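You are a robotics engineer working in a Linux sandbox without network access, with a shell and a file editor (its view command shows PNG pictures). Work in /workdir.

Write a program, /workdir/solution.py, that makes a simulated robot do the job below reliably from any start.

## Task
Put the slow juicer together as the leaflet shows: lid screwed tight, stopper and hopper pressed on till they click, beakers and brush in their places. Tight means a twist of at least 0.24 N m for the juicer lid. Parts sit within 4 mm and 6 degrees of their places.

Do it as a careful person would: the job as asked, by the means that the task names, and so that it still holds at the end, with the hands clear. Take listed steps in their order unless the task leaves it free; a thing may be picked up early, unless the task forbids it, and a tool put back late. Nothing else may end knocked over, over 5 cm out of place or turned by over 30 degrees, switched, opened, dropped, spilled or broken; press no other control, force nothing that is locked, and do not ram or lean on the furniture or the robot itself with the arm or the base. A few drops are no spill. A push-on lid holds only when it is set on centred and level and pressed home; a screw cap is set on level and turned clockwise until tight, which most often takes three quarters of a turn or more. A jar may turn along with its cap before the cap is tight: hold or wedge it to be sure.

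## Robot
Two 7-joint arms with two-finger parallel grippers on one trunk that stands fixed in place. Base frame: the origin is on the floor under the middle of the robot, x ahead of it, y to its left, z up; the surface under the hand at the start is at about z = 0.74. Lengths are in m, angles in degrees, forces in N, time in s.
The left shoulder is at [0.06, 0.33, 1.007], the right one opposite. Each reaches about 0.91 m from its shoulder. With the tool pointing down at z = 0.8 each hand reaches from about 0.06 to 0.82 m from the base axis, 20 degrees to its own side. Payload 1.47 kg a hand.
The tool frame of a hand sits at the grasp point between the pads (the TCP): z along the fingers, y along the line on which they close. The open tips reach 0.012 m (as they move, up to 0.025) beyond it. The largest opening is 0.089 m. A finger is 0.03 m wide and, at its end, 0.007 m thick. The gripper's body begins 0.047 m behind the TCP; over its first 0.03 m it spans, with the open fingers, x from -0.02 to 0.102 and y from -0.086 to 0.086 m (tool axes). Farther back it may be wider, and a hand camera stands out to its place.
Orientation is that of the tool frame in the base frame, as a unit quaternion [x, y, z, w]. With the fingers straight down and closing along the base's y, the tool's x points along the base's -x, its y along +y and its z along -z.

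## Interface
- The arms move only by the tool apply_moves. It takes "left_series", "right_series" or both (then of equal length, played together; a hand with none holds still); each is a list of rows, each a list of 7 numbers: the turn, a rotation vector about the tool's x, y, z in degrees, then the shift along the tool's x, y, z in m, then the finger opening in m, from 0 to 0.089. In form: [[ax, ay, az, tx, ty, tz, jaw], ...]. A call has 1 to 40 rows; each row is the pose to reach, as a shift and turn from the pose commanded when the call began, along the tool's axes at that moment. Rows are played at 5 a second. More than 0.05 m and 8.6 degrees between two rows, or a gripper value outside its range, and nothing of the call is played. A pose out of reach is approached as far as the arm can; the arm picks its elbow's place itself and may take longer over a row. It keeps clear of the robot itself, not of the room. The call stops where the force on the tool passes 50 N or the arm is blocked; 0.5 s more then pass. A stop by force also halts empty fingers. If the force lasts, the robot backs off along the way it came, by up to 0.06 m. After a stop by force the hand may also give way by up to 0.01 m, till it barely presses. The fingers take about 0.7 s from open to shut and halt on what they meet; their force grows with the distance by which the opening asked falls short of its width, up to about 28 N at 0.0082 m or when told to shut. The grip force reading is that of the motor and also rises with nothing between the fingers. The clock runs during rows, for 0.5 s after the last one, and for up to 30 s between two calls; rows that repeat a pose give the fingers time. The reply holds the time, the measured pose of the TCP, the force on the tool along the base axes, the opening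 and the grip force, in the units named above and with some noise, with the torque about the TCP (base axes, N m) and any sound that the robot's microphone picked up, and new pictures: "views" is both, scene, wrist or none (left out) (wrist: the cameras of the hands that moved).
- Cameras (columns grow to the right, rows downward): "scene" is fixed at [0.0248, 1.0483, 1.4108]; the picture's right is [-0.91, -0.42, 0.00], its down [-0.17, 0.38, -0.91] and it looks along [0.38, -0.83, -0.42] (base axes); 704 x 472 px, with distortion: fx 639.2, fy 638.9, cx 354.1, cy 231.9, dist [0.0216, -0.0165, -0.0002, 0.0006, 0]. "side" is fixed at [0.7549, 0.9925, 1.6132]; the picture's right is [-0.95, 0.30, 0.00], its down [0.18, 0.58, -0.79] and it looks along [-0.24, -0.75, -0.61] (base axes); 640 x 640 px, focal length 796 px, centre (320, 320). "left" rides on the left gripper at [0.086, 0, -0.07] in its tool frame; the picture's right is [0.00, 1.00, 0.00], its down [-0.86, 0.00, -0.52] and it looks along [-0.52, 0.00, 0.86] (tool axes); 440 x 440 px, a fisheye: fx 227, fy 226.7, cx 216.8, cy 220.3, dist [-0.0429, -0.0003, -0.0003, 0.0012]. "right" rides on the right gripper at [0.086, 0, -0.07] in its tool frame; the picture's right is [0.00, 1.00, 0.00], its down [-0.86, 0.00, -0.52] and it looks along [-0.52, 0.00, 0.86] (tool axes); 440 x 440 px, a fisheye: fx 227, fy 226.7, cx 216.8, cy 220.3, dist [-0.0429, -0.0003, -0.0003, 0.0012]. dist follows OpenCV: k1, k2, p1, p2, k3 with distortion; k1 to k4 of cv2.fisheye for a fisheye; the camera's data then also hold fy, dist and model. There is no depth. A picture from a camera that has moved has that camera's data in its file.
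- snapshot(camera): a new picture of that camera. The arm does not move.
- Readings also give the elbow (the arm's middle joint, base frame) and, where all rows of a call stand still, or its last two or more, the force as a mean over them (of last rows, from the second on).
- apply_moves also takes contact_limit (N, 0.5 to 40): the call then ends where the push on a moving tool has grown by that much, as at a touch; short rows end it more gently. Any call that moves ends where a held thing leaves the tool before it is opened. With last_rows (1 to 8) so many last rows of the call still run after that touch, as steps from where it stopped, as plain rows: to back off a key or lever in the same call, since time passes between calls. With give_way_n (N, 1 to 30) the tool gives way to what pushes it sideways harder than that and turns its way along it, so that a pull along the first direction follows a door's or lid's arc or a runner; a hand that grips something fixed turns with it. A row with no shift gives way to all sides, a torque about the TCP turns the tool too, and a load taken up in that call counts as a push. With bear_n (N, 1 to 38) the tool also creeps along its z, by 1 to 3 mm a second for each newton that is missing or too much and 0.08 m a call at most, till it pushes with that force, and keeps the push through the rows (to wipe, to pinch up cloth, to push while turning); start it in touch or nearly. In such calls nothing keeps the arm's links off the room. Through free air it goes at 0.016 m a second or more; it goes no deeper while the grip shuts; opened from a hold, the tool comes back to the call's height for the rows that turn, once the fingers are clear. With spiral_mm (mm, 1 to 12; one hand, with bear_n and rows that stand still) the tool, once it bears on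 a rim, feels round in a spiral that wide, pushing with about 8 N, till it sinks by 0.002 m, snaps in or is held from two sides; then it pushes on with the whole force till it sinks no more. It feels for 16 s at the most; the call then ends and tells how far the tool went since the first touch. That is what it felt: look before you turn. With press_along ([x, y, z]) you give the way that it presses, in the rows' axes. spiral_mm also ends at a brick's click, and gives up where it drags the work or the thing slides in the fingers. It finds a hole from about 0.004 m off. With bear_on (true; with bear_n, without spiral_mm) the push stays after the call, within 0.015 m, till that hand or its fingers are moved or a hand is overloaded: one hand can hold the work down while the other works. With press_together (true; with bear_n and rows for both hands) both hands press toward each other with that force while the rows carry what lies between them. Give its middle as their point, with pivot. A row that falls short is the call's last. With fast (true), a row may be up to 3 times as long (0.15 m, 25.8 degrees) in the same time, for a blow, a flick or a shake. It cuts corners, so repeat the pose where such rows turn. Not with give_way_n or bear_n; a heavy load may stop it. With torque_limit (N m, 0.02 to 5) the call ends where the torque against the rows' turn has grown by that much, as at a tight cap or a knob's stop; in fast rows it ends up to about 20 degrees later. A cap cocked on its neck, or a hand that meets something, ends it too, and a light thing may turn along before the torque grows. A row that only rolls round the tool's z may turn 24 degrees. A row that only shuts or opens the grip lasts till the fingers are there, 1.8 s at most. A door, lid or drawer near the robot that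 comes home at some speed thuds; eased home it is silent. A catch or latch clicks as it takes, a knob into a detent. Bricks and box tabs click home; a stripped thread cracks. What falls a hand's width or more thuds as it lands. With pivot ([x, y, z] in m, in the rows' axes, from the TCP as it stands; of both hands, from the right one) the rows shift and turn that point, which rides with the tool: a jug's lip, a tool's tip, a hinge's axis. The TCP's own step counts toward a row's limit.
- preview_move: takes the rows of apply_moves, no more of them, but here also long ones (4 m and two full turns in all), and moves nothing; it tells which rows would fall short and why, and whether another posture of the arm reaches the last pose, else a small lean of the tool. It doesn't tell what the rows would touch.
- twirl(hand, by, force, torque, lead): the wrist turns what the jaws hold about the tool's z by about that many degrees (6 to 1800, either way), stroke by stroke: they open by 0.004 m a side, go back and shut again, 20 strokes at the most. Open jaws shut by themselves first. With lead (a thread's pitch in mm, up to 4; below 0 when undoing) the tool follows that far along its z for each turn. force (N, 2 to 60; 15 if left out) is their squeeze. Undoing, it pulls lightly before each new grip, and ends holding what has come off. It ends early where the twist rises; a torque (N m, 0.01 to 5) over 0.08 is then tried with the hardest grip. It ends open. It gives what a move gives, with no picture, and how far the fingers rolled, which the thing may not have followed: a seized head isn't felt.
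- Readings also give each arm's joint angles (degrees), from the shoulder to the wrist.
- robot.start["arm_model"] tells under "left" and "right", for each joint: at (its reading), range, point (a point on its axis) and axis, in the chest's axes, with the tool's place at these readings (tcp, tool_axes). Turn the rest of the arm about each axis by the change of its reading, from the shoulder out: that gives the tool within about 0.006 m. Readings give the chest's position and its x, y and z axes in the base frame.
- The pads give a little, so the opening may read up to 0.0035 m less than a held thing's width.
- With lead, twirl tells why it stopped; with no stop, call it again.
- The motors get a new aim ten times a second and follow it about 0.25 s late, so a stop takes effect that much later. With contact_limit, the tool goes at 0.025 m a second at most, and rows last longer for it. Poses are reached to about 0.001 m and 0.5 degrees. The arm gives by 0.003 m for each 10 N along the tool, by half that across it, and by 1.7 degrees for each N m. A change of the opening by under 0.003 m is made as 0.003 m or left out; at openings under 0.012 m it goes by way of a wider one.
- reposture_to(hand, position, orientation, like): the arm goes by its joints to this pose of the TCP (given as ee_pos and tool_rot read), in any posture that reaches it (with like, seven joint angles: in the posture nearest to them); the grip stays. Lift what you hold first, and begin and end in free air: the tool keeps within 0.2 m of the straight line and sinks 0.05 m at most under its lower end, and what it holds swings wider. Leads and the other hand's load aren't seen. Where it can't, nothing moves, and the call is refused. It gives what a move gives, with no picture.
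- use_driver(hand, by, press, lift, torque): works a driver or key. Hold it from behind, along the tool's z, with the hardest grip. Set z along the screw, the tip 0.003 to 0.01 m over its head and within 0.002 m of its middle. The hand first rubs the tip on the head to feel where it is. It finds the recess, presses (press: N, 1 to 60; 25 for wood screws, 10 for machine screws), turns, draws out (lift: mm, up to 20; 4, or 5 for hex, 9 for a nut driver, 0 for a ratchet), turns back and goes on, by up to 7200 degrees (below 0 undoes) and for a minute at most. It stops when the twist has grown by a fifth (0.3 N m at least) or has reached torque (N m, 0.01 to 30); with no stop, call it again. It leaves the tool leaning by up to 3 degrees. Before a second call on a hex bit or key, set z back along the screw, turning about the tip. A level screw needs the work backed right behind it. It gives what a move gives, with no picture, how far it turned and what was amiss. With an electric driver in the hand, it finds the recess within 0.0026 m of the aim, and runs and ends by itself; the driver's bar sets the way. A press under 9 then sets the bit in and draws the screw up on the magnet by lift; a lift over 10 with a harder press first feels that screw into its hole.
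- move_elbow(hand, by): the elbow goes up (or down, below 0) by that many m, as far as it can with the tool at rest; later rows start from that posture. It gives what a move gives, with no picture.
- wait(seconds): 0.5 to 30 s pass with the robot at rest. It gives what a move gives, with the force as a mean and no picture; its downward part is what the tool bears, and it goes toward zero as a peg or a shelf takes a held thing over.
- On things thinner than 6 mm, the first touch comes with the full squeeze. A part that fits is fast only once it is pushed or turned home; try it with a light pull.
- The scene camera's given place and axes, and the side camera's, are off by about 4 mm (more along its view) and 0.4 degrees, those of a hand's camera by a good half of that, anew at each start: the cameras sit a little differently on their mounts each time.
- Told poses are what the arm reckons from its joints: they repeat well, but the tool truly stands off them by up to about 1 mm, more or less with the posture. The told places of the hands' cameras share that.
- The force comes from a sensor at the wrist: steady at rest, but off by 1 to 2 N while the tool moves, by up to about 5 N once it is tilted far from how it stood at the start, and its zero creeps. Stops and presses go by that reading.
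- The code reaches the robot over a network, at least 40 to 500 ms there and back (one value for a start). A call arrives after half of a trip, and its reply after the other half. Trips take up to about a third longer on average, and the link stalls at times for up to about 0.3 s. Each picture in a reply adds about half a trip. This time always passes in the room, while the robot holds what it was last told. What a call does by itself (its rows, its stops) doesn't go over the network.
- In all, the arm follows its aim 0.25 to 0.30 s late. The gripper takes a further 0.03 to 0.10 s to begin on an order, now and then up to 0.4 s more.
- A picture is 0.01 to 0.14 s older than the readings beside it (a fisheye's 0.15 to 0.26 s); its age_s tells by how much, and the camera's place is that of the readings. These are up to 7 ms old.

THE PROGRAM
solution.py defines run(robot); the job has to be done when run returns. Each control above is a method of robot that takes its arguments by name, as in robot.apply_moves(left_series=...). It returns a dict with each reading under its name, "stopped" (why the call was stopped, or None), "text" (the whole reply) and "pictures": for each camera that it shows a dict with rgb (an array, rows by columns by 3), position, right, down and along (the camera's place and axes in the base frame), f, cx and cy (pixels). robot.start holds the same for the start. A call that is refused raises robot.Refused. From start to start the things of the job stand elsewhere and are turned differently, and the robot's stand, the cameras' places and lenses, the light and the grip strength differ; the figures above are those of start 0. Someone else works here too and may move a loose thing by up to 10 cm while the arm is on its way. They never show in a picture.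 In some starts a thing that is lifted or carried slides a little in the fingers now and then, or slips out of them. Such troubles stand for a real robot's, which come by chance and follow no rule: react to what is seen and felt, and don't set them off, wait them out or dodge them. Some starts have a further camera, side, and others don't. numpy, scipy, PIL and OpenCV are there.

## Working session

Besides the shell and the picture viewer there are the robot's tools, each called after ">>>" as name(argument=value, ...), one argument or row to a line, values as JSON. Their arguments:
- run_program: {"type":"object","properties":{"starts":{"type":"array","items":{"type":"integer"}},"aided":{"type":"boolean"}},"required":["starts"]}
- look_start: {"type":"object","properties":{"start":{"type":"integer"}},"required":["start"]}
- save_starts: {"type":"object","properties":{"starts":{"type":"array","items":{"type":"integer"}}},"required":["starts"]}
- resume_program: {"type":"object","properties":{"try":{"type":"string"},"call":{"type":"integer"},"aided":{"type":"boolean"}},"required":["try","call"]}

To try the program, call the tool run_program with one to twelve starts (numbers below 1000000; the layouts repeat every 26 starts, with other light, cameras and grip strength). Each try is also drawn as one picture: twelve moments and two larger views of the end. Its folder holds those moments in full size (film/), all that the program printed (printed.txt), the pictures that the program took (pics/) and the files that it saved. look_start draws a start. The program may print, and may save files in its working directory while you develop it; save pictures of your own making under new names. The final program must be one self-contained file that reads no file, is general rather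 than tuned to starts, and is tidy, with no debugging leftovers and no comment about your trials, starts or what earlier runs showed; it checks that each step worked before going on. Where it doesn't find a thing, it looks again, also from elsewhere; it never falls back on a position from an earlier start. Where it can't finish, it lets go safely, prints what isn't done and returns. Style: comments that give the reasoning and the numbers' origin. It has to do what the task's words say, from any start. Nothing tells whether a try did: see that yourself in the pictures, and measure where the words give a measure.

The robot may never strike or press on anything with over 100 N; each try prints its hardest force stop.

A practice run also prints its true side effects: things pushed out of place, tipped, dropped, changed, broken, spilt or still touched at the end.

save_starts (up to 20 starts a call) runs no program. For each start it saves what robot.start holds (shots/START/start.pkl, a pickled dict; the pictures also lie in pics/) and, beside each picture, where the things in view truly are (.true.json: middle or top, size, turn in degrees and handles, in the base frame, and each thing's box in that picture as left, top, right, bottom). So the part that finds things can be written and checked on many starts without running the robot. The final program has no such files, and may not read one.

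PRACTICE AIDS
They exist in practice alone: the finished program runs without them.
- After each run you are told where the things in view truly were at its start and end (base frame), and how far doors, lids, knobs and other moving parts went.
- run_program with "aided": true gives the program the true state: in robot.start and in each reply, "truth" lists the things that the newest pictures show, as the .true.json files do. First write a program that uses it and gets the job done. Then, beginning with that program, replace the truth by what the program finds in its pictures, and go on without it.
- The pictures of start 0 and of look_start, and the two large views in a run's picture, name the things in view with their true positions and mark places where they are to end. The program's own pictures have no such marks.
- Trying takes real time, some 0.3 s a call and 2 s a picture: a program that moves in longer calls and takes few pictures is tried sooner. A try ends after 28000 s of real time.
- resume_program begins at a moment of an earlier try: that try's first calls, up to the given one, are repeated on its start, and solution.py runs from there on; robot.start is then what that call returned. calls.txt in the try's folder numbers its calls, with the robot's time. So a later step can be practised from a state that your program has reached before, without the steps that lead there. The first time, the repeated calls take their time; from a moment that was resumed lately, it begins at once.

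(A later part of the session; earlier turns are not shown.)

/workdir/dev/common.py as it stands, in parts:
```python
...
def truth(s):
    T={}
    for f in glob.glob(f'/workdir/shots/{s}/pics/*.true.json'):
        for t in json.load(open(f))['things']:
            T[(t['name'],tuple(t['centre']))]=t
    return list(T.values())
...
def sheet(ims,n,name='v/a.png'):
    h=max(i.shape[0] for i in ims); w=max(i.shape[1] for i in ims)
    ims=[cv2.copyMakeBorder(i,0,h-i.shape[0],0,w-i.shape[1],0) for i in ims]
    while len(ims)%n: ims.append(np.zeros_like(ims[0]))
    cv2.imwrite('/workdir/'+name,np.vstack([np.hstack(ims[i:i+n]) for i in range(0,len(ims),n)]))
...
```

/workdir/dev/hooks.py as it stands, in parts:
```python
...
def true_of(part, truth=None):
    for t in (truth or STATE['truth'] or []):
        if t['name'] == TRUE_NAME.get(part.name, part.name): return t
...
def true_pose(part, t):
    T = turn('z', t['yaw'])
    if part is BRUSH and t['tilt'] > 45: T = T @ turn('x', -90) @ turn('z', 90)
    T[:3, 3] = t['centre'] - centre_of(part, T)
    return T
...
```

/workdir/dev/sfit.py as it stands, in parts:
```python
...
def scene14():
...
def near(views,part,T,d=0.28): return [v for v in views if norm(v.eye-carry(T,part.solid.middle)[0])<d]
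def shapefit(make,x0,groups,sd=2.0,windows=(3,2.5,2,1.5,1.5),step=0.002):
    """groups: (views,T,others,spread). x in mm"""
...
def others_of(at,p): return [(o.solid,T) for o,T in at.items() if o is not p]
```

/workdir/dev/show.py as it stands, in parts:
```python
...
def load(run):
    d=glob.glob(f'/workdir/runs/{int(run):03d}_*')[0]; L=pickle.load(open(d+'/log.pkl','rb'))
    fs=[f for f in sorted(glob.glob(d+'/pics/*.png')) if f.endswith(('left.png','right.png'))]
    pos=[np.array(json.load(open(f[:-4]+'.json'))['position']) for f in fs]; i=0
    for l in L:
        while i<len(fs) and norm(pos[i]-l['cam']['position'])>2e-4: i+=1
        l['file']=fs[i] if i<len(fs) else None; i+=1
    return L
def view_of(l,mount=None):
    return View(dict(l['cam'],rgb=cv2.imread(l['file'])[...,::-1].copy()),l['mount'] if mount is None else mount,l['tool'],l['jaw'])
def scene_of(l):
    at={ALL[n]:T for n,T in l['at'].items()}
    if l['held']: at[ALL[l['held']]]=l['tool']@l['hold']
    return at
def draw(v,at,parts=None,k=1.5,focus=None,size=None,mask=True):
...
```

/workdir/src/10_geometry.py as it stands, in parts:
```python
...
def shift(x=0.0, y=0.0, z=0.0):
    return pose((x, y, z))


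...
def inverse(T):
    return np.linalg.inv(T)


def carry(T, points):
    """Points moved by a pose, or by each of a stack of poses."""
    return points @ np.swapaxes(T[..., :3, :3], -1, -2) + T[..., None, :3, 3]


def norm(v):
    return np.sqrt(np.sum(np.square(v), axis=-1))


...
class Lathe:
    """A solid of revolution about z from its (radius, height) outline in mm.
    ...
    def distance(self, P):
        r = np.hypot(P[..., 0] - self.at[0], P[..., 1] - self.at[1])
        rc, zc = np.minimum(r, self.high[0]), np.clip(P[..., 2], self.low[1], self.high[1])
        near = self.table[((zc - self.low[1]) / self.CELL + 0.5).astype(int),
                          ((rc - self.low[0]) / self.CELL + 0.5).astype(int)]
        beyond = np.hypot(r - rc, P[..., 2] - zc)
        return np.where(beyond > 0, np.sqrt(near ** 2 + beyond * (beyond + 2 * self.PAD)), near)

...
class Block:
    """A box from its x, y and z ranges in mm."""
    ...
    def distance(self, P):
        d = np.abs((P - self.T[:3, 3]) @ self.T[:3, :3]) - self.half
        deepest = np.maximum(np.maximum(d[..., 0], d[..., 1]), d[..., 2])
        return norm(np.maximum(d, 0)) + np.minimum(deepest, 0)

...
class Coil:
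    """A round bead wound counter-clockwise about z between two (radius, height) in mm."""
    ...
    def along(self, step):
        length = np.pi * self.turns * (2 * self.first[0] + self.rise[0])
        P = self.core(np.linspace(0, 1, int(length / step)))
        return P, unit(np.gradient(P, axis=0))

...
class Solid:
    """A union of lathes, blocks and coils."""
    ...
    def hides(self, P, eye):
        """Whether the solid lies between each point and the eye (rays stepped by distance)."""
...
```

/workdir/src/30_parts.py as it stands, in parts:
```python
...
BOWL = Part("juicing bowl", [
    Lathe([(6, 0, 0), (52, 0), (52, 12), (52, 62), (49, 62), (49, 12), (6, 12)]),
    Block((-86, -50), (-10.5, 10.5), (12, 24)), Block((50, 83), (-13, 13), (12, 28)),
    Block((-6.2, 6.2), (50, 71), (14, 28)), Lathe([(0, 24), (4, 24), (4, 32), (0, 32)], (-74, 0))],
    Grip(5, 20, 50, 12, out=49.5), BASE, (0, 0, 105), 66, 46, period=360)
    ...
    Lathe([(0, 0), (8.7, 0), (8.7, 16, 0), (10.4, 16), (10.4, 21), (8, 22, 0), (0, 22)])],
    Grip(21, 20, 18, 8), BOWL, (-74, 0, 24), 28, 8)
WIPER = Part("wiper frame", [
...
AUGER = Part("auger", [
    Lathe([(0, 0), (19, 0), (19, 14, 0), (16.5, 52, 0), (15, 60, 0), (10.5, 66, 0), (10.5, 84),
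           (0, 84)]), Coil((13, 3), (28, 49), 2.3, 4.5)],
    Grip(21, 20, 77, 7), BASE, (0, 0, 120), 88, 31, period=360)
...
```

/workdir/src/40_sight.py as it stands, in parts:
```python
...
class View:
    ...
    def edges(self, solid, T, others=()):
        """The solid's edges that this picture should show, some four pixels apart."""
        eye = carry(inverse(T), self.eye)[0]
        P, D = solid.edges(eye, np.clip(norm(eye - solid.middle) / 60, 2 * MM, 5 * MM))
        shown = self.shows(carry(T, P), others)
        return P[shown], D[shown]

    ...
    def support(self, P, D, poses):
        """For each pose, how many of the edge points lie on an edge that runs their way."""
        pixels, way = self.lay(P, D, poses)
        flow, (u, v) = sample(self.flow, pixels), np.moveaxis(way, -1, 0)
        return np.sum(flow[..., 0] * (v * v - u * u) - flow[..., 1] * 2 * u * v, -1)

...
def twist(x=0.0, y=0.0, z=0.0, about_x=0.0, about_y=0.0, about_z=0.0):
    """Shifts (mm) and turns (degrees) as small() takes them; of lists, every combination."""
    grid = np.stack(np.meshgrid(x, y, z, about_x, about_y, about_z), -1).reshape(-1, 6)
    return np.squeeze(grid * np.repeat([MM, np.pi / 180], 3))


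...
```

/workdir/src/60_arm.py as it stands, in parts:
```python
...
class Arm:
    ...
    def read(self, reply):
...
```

```bash
cd /workdir && python - <<'E'
import re
p='src/30_parts.py'; s=open(p).read()
s=s.replace("""    Lathe([(6, 0, 0), (52, 0), (52, 12), (52, 62), (49, 62), (49, 12), (6, 12)]),
    Block((-86, -50), (-10.5, 10.5), (12, 24)), Block((50, 83), (-13, 13), (12, 28)),
    Block((-6.2, 6.2), (50, 71), (14, 28)), Lathe([(0, 24), (4, 24), (4, 32), (0, 32)], (-74, 0))],""",
"""    Lathe([(6, 0, 0), (52, 0), (52, 12), (52, 62), (49, 62), (49, 12.5), (6, 12.5)]),
    Block((-86, -50), (-10.7, 10.7), (8, 21)), Block((50, 81.2), (-13.5, 13.5), (11, 25.6)),
    Block((-6.1, 6.1), (50, 70.7), (14.5, 27.5)),
    Lathe([(0, 21), (3.8, 21), (3.8, 31), (0, 31)], (-74.4, 0))],""")
s=s.replace("BOWL, (-74, 0, 24), 28, 8)","BOWL, (-74.4, 0, 21), 30, 10)")
open(p,'w').write(s)
E
cat > /tmp/b2.py <<'E'
exec(open('/workdir/dev/sfit.py').read())
views,at=scene14(); ims=[]
L=load(11)
p=AUGER
items=[(v,at[p]) for v in near(views,p,at[p])]
for l in L:
    t=true_of(p,l['truth'])
    if t and t['tilt']<3 and near([view_of(l)],p,true_pose(p,t),0.25): items.append((view_of(l),true_pose(p,t)))
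items.sort(key=lambda a:norm(a[0].eye-a[1][:3,3]-[0,0,.04]))
print([(round(norm(v.eye-T[:3,3]),2),round(v.eye[2]-T[2,3],2)) for v,T in items]); print(true_of(p,truth(14)))
for v,T in items[:6]: ims.append(draw(v,{p:T},parts=[],focus=p,size=420,mask=False))
sheet(ims,3)
E
python /tmp/b2.py
```

```text
[(np.float64(0.17), np.float64(0.12)), (np.float64(0.19), np.float64(0.18)), (np.float64(0.19), np.float64(0.18)), (np.float64(0.19), np.float64(0.16)), (np.float64(0.23), np.float64(0.19)), (np.float64(0.24), np.float64(0.24)), (np.float64(0.24), np.float64(0.24)), (np.float64(0.24), np.float64(0.17)), (np.float64(0.24), np.float64(0.12)), (np.float64(0.25), np.float64(0.13)), (np.float64(0.26), np.float64(0.18)), (np.float64(0.27), np.float64(0.26)), (np.float64(0.28), np.float64(0.26)), (np.float64(0.28), np.float64(0.25)), (np.float64(0.28), np.float64(0.17))]
{'name': 'auger', 'centre': [0.767, -0.233, 0.782], 'size': [0.062, 0.063, 0.084], 'yaw': 177.0, 'tilt': 0, 'foot_top_z': [0.74, 0.824], 'box': [86, 275, 103, 297]}
```

View /workdir/v/a.png

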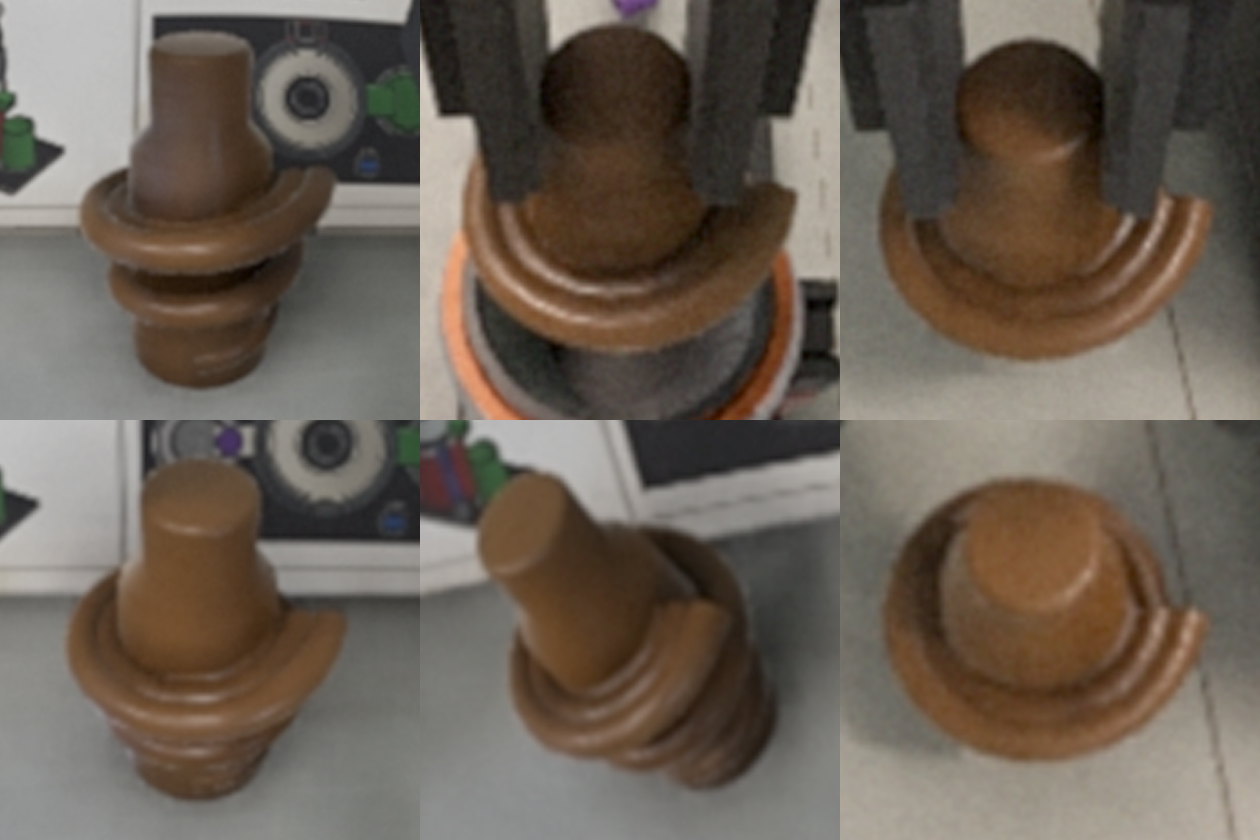

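```bash
cd /workdir && cat > /tmp/b2.py <<'E'
exec(open('/workdir/dev/sfit.py').read())
views,at=scene14(); ims=[]
L=load(11)
p=AUGER
G=[(near(views,p,at[p]),at[p],others_of(at,p),twist(3,3,0,0,0,.5))]
for l in L:
    t=true_of(p,l['truth'])
    if t and t['tilt']<3 and near([view_of(l)],p,true_pose(p,t),0.2): G.append(([view_of(l)],true_pose(p,t),others_of(scene_of(l),p),twist(3,3,.5,1,1,.5)))
def auger(a,b,c,d,e,f,g,h,i,j,k,z1,z2,m,n,o,q):
    return [Lathe([(0,0),(a,0),(b,14,0),(c,z1,0),(d,z1+5,0),(e,z2,0),(f,84),(0,84)]),Coil((g,h),(i,j),2.25,k),Coil((m,h+q),(n,j+q),2.25,o)]
best=None
for g,h,i,j in [(13,3,29,49),(14,8,29.5,52),(16,8,30,50),(12,6,30,52)]:
    S,Ts=shapefit(auger,[18.5,18.5,17.2,15.5,11,11,g,h,i,j,4,54,66,g-5,i-6,3.5,0],G,windows=(4,3,3,2.5,2,1.5,1.5))
    sc=[0,0]
    for gr,T in zip(G,Ts):
        for v in gr[0]:
            P,D=v.edges(S,T,gr[2])
            if len(P)>5: sc=np.add(sc,[v.support(P,D,T[None])[0],len(P)])
    print(sc[0]/sc[1],[((inverse(T)@gr[1])[:3,3]*1e3).round(1).tolist() for gr,T in zip(G,Ts)])
    if best is None or sc[0]/sc[1]>best[0]: best=sc[0]/sc[1],S,Ts
p.solid=best[1]; items=[(v,T) for g,T in zip(G,best[2]) for v in g[0]]
items.sort(key=lambda a:norm(a[0].eye-a[1][:3,3]-[0,0,.04]))
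for v,T in items[:6]: ims.append(draw(v,{p:T},focus=p,size=380,mask=False))
sheet(ims,3)
E
python /tmp/b2.py
```

```text
x [18.93, 18.27, 17.18, 15.8, 11.0, 10.54, 13.4, 5.22, 28.49, 49.61, 3.89, 54.19, 65.53, 8.0, 23.0, 2.45, 0.44]
sd [0.1, 0.27, 0.14, 0.55, 0.15, 0.07, 0.3, 0.58, 0.14, 0.21, 0.08, 1.0, 0.74, 2.0, 2.0, 0.18, 0.34] rms 0.51 w 0.42
0.4817861447834711 [[0.2, 0.8, 0.0], [3.3, 0.8, -0.1], [2.5, 0.8, 0.3], [-0.7, -0.1, -0.1]]
x [18.92, 18.01, 17.19, 15.81, 11.0, 10.55, 15.35, 11.5, 28.27, 50.38, 3.64, 54.3, 65.42, 5.98, 24.43, 3.37, 1.44]
sd [0.09, 0.27, 0.13, 0.58, 0.15, 0.07, 0.25, 0.35, 0.15, 0.24, 0.09, 1.0, 0.94, 0.98, 0.31, 0.23, 0.35] rms 0.49 w 0.45
0.5427661703768988 [[0.1, 0.8, 0.0], [2.0, 0.5, -0.0], [1.3, 0.7, 0.1], [-1.1, 0.1, -0.1]]
x [18.81, 18.05, 17.42, 15.89, 10.96, 10.57, 15.28, 8.38, 28.74, 49.68, 3.95, 54.04, 65.95, 9.62, 23.6, 3.21, -0.36]
sd [0.1, 0.33, 0.14, 0.62, 0.14, 0.07, 0.25, 0.44, 0.15, 0.19, 0.08, 0.99, 0.69, 1.48, 0.6, 0.59, 0.48] rms 0.51 w 0.40
0.47887503717672836 [[-0.0, 0.8, 0.0], [1.7, -0.2, -0.0], [-0.0, 0.3, 0.0], [-0.9, -0.1, -0.1]]
x [18.92, 18.27, 17.13, 15.82, 10.99, 10.54, 15.29, 11.52, 28.03, 50.04, 3.77, 54.23, 65.49, 4.5, 24.87, 3.57, 1.46]
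sd [0.1, 0.27, 0.14, 0.59, 0.15, 0.07, 0.23, 0.33, 0.14, 0.22, 0.09, 1.05, 0.94, 1.03, 0.33, 0.26, 0.37] rms 0.48 w 0.46
0.5495549512337329 [[0.1, 0.8, 0.0], [2.0, 0.6, -0.1], [1.1, 0.1, 0.1], [-1.1, -0.5, -0.1]]
```

View /workdir/v/a.png

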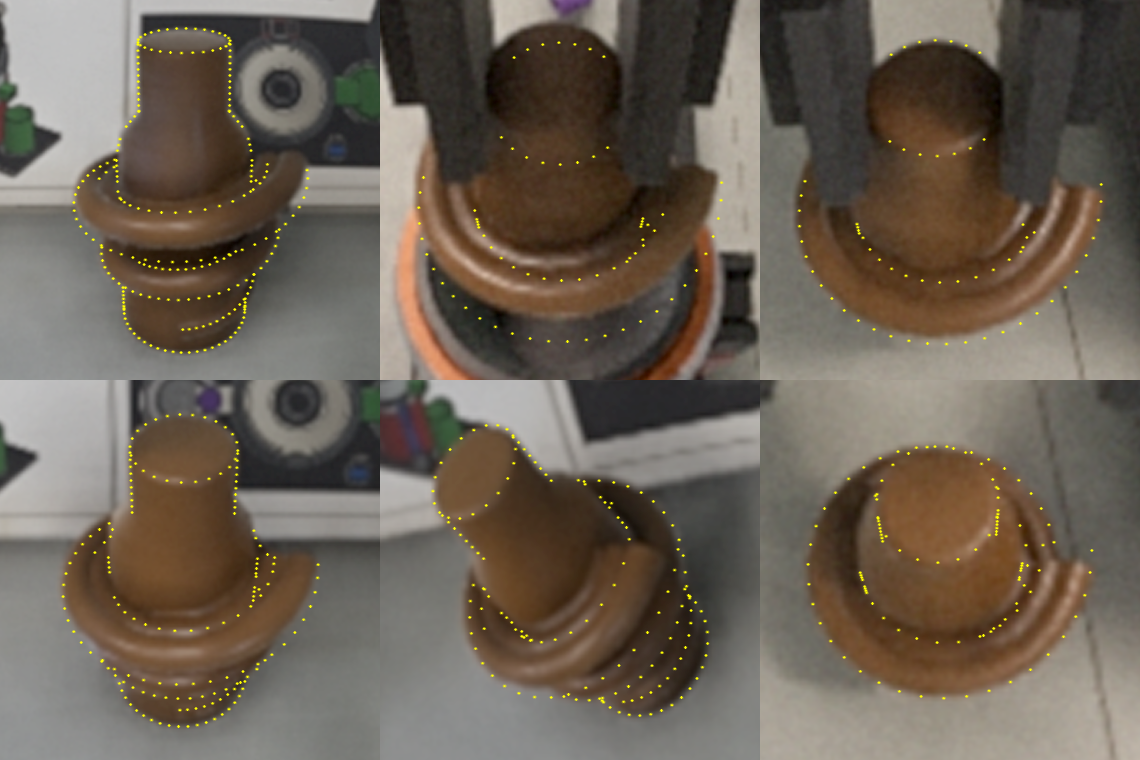

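```bash
cd /workdir && cat > /tmp/b3.py <<'E'
exec(open('/workdir/dev/sfit.py').read())
from scipy.optimize import differential_evolution
views,at=scene14(); ims=[]
L=load(11)
p=AUGER
core=Lathe([(0,0),(18.9,0),(18.3,14,0),(17.2,54,0),(15.8,59,0),(11,65.5,0),(10.55,84),(0,84)])
vs=near(views,p,at[p],0.26); T0=at[p]@shift(-0.0001,-0.0008)
items=[(v,T0) for v in vs]
for l in L:
    t=true_of(p,l['truth'])
    if t and t['tilt']<3 and near([view_of(l)],p,true_pose(p,t),0.2) and not l['held']: items.append((view_of(l),true_pose(p,t)@shift(0.001)))
def sc(x):
    c=Coil(x[0:2],x[2:4],2.25,x[4]); S=Solid(core,c); tot=0
    for v,T in items:
        eye=carry(inverse(T),v.eye)[0]; P,D=[np.vstack(a) for a in zip(*c.edges(eye,0.004))]
        k=(np.hypot(P[:,0],P[:,1])>np.tile(np.hypot(*c.along(0.004)[0][:,:2].T),2))&(S.distance(P)>-0.0005); P,D=P[k],D[k]; k=~S.hides(P,eye)
        tot+=v.support(P[k],D[k],T[None])[0]-0.2*k.sum()
    return -tot
r=differential_evolution(sc,[(10,22),(0,20),(25,30),(47,56),(3,5)],popsize=8,maxiter=22,seed=1,polish=False); print(r.x.round(2),r.fun,sc([15.29,11.52,28.03,50.04,3.77]))
x=r.x; p.solid=Solid(core,Coil(x[0:2],x[2:4],2.25,x[4]))
items.sort(key=lambda a:norm(a[0].eye-a[1][:3,3]-[0,0,.04]))
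for v,T in items[:4]: ims.append(draw(v,{p:T},focus=p,size=340,mask=False))
sheet(ims,4)
E
time python /tmp/b3.py
```

```text
[16.9 11.5 27.4 55.1  3.3] -99.39970163461354 -32.96837475261722
real	0m9.279s
user	0m9.106s
sys	0m0.276s
```

View /workdir/v/a.png

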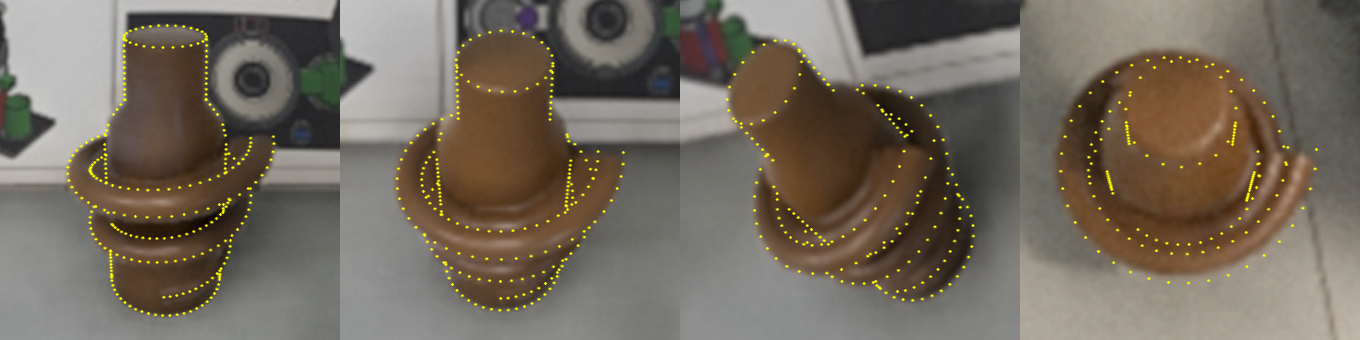

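```bash
cd /workdir && sed -i 's/^for g,h,i,j in .*/for g,h,i,j in [(16.9,11.5,27.4,55.1)]:/; s/g,h,i,j,4,54,66,g-5,i-6,3.5,0\],G,windows=(4,3,3,2.5,2,1.5,1.5))/g,h,i,j,3.4,56,66,g-4,i-4.5,3.3,0],G,windows=(2.5,2,2,1.5,1.5))/; s/items\[:6\]/items[:4]/; s/size=380/size=340/; s/sheet(ims,3)/sheet(ims,4)/' /tmp/b2.py && python /tmp/b2.py
```

```text
x [18.9, 18.06, 17.28, 15.7, 11.03, 10.53, 15.98, 9.79, 27.18, 54.28, 3.72, 54.57, 65.57, 10.49, 22.22, 2.21, 1.5]
sd [0.09, 0.26, 0.14, 0.61, 0.14, 0.08, 0.19, 0.34, 0.1, 0.16, 0.06, 1.0, 0.77, 0.98, 0.27, 0.17, 0.27] rms 0.46 w 0.49
0.5914921761579512 [[0.1, 0.8, 0.0], [0.7, 1.3, -0.6], [0.6, 0.9, -0.1], [0.9, 0.4, 0.0]]
```

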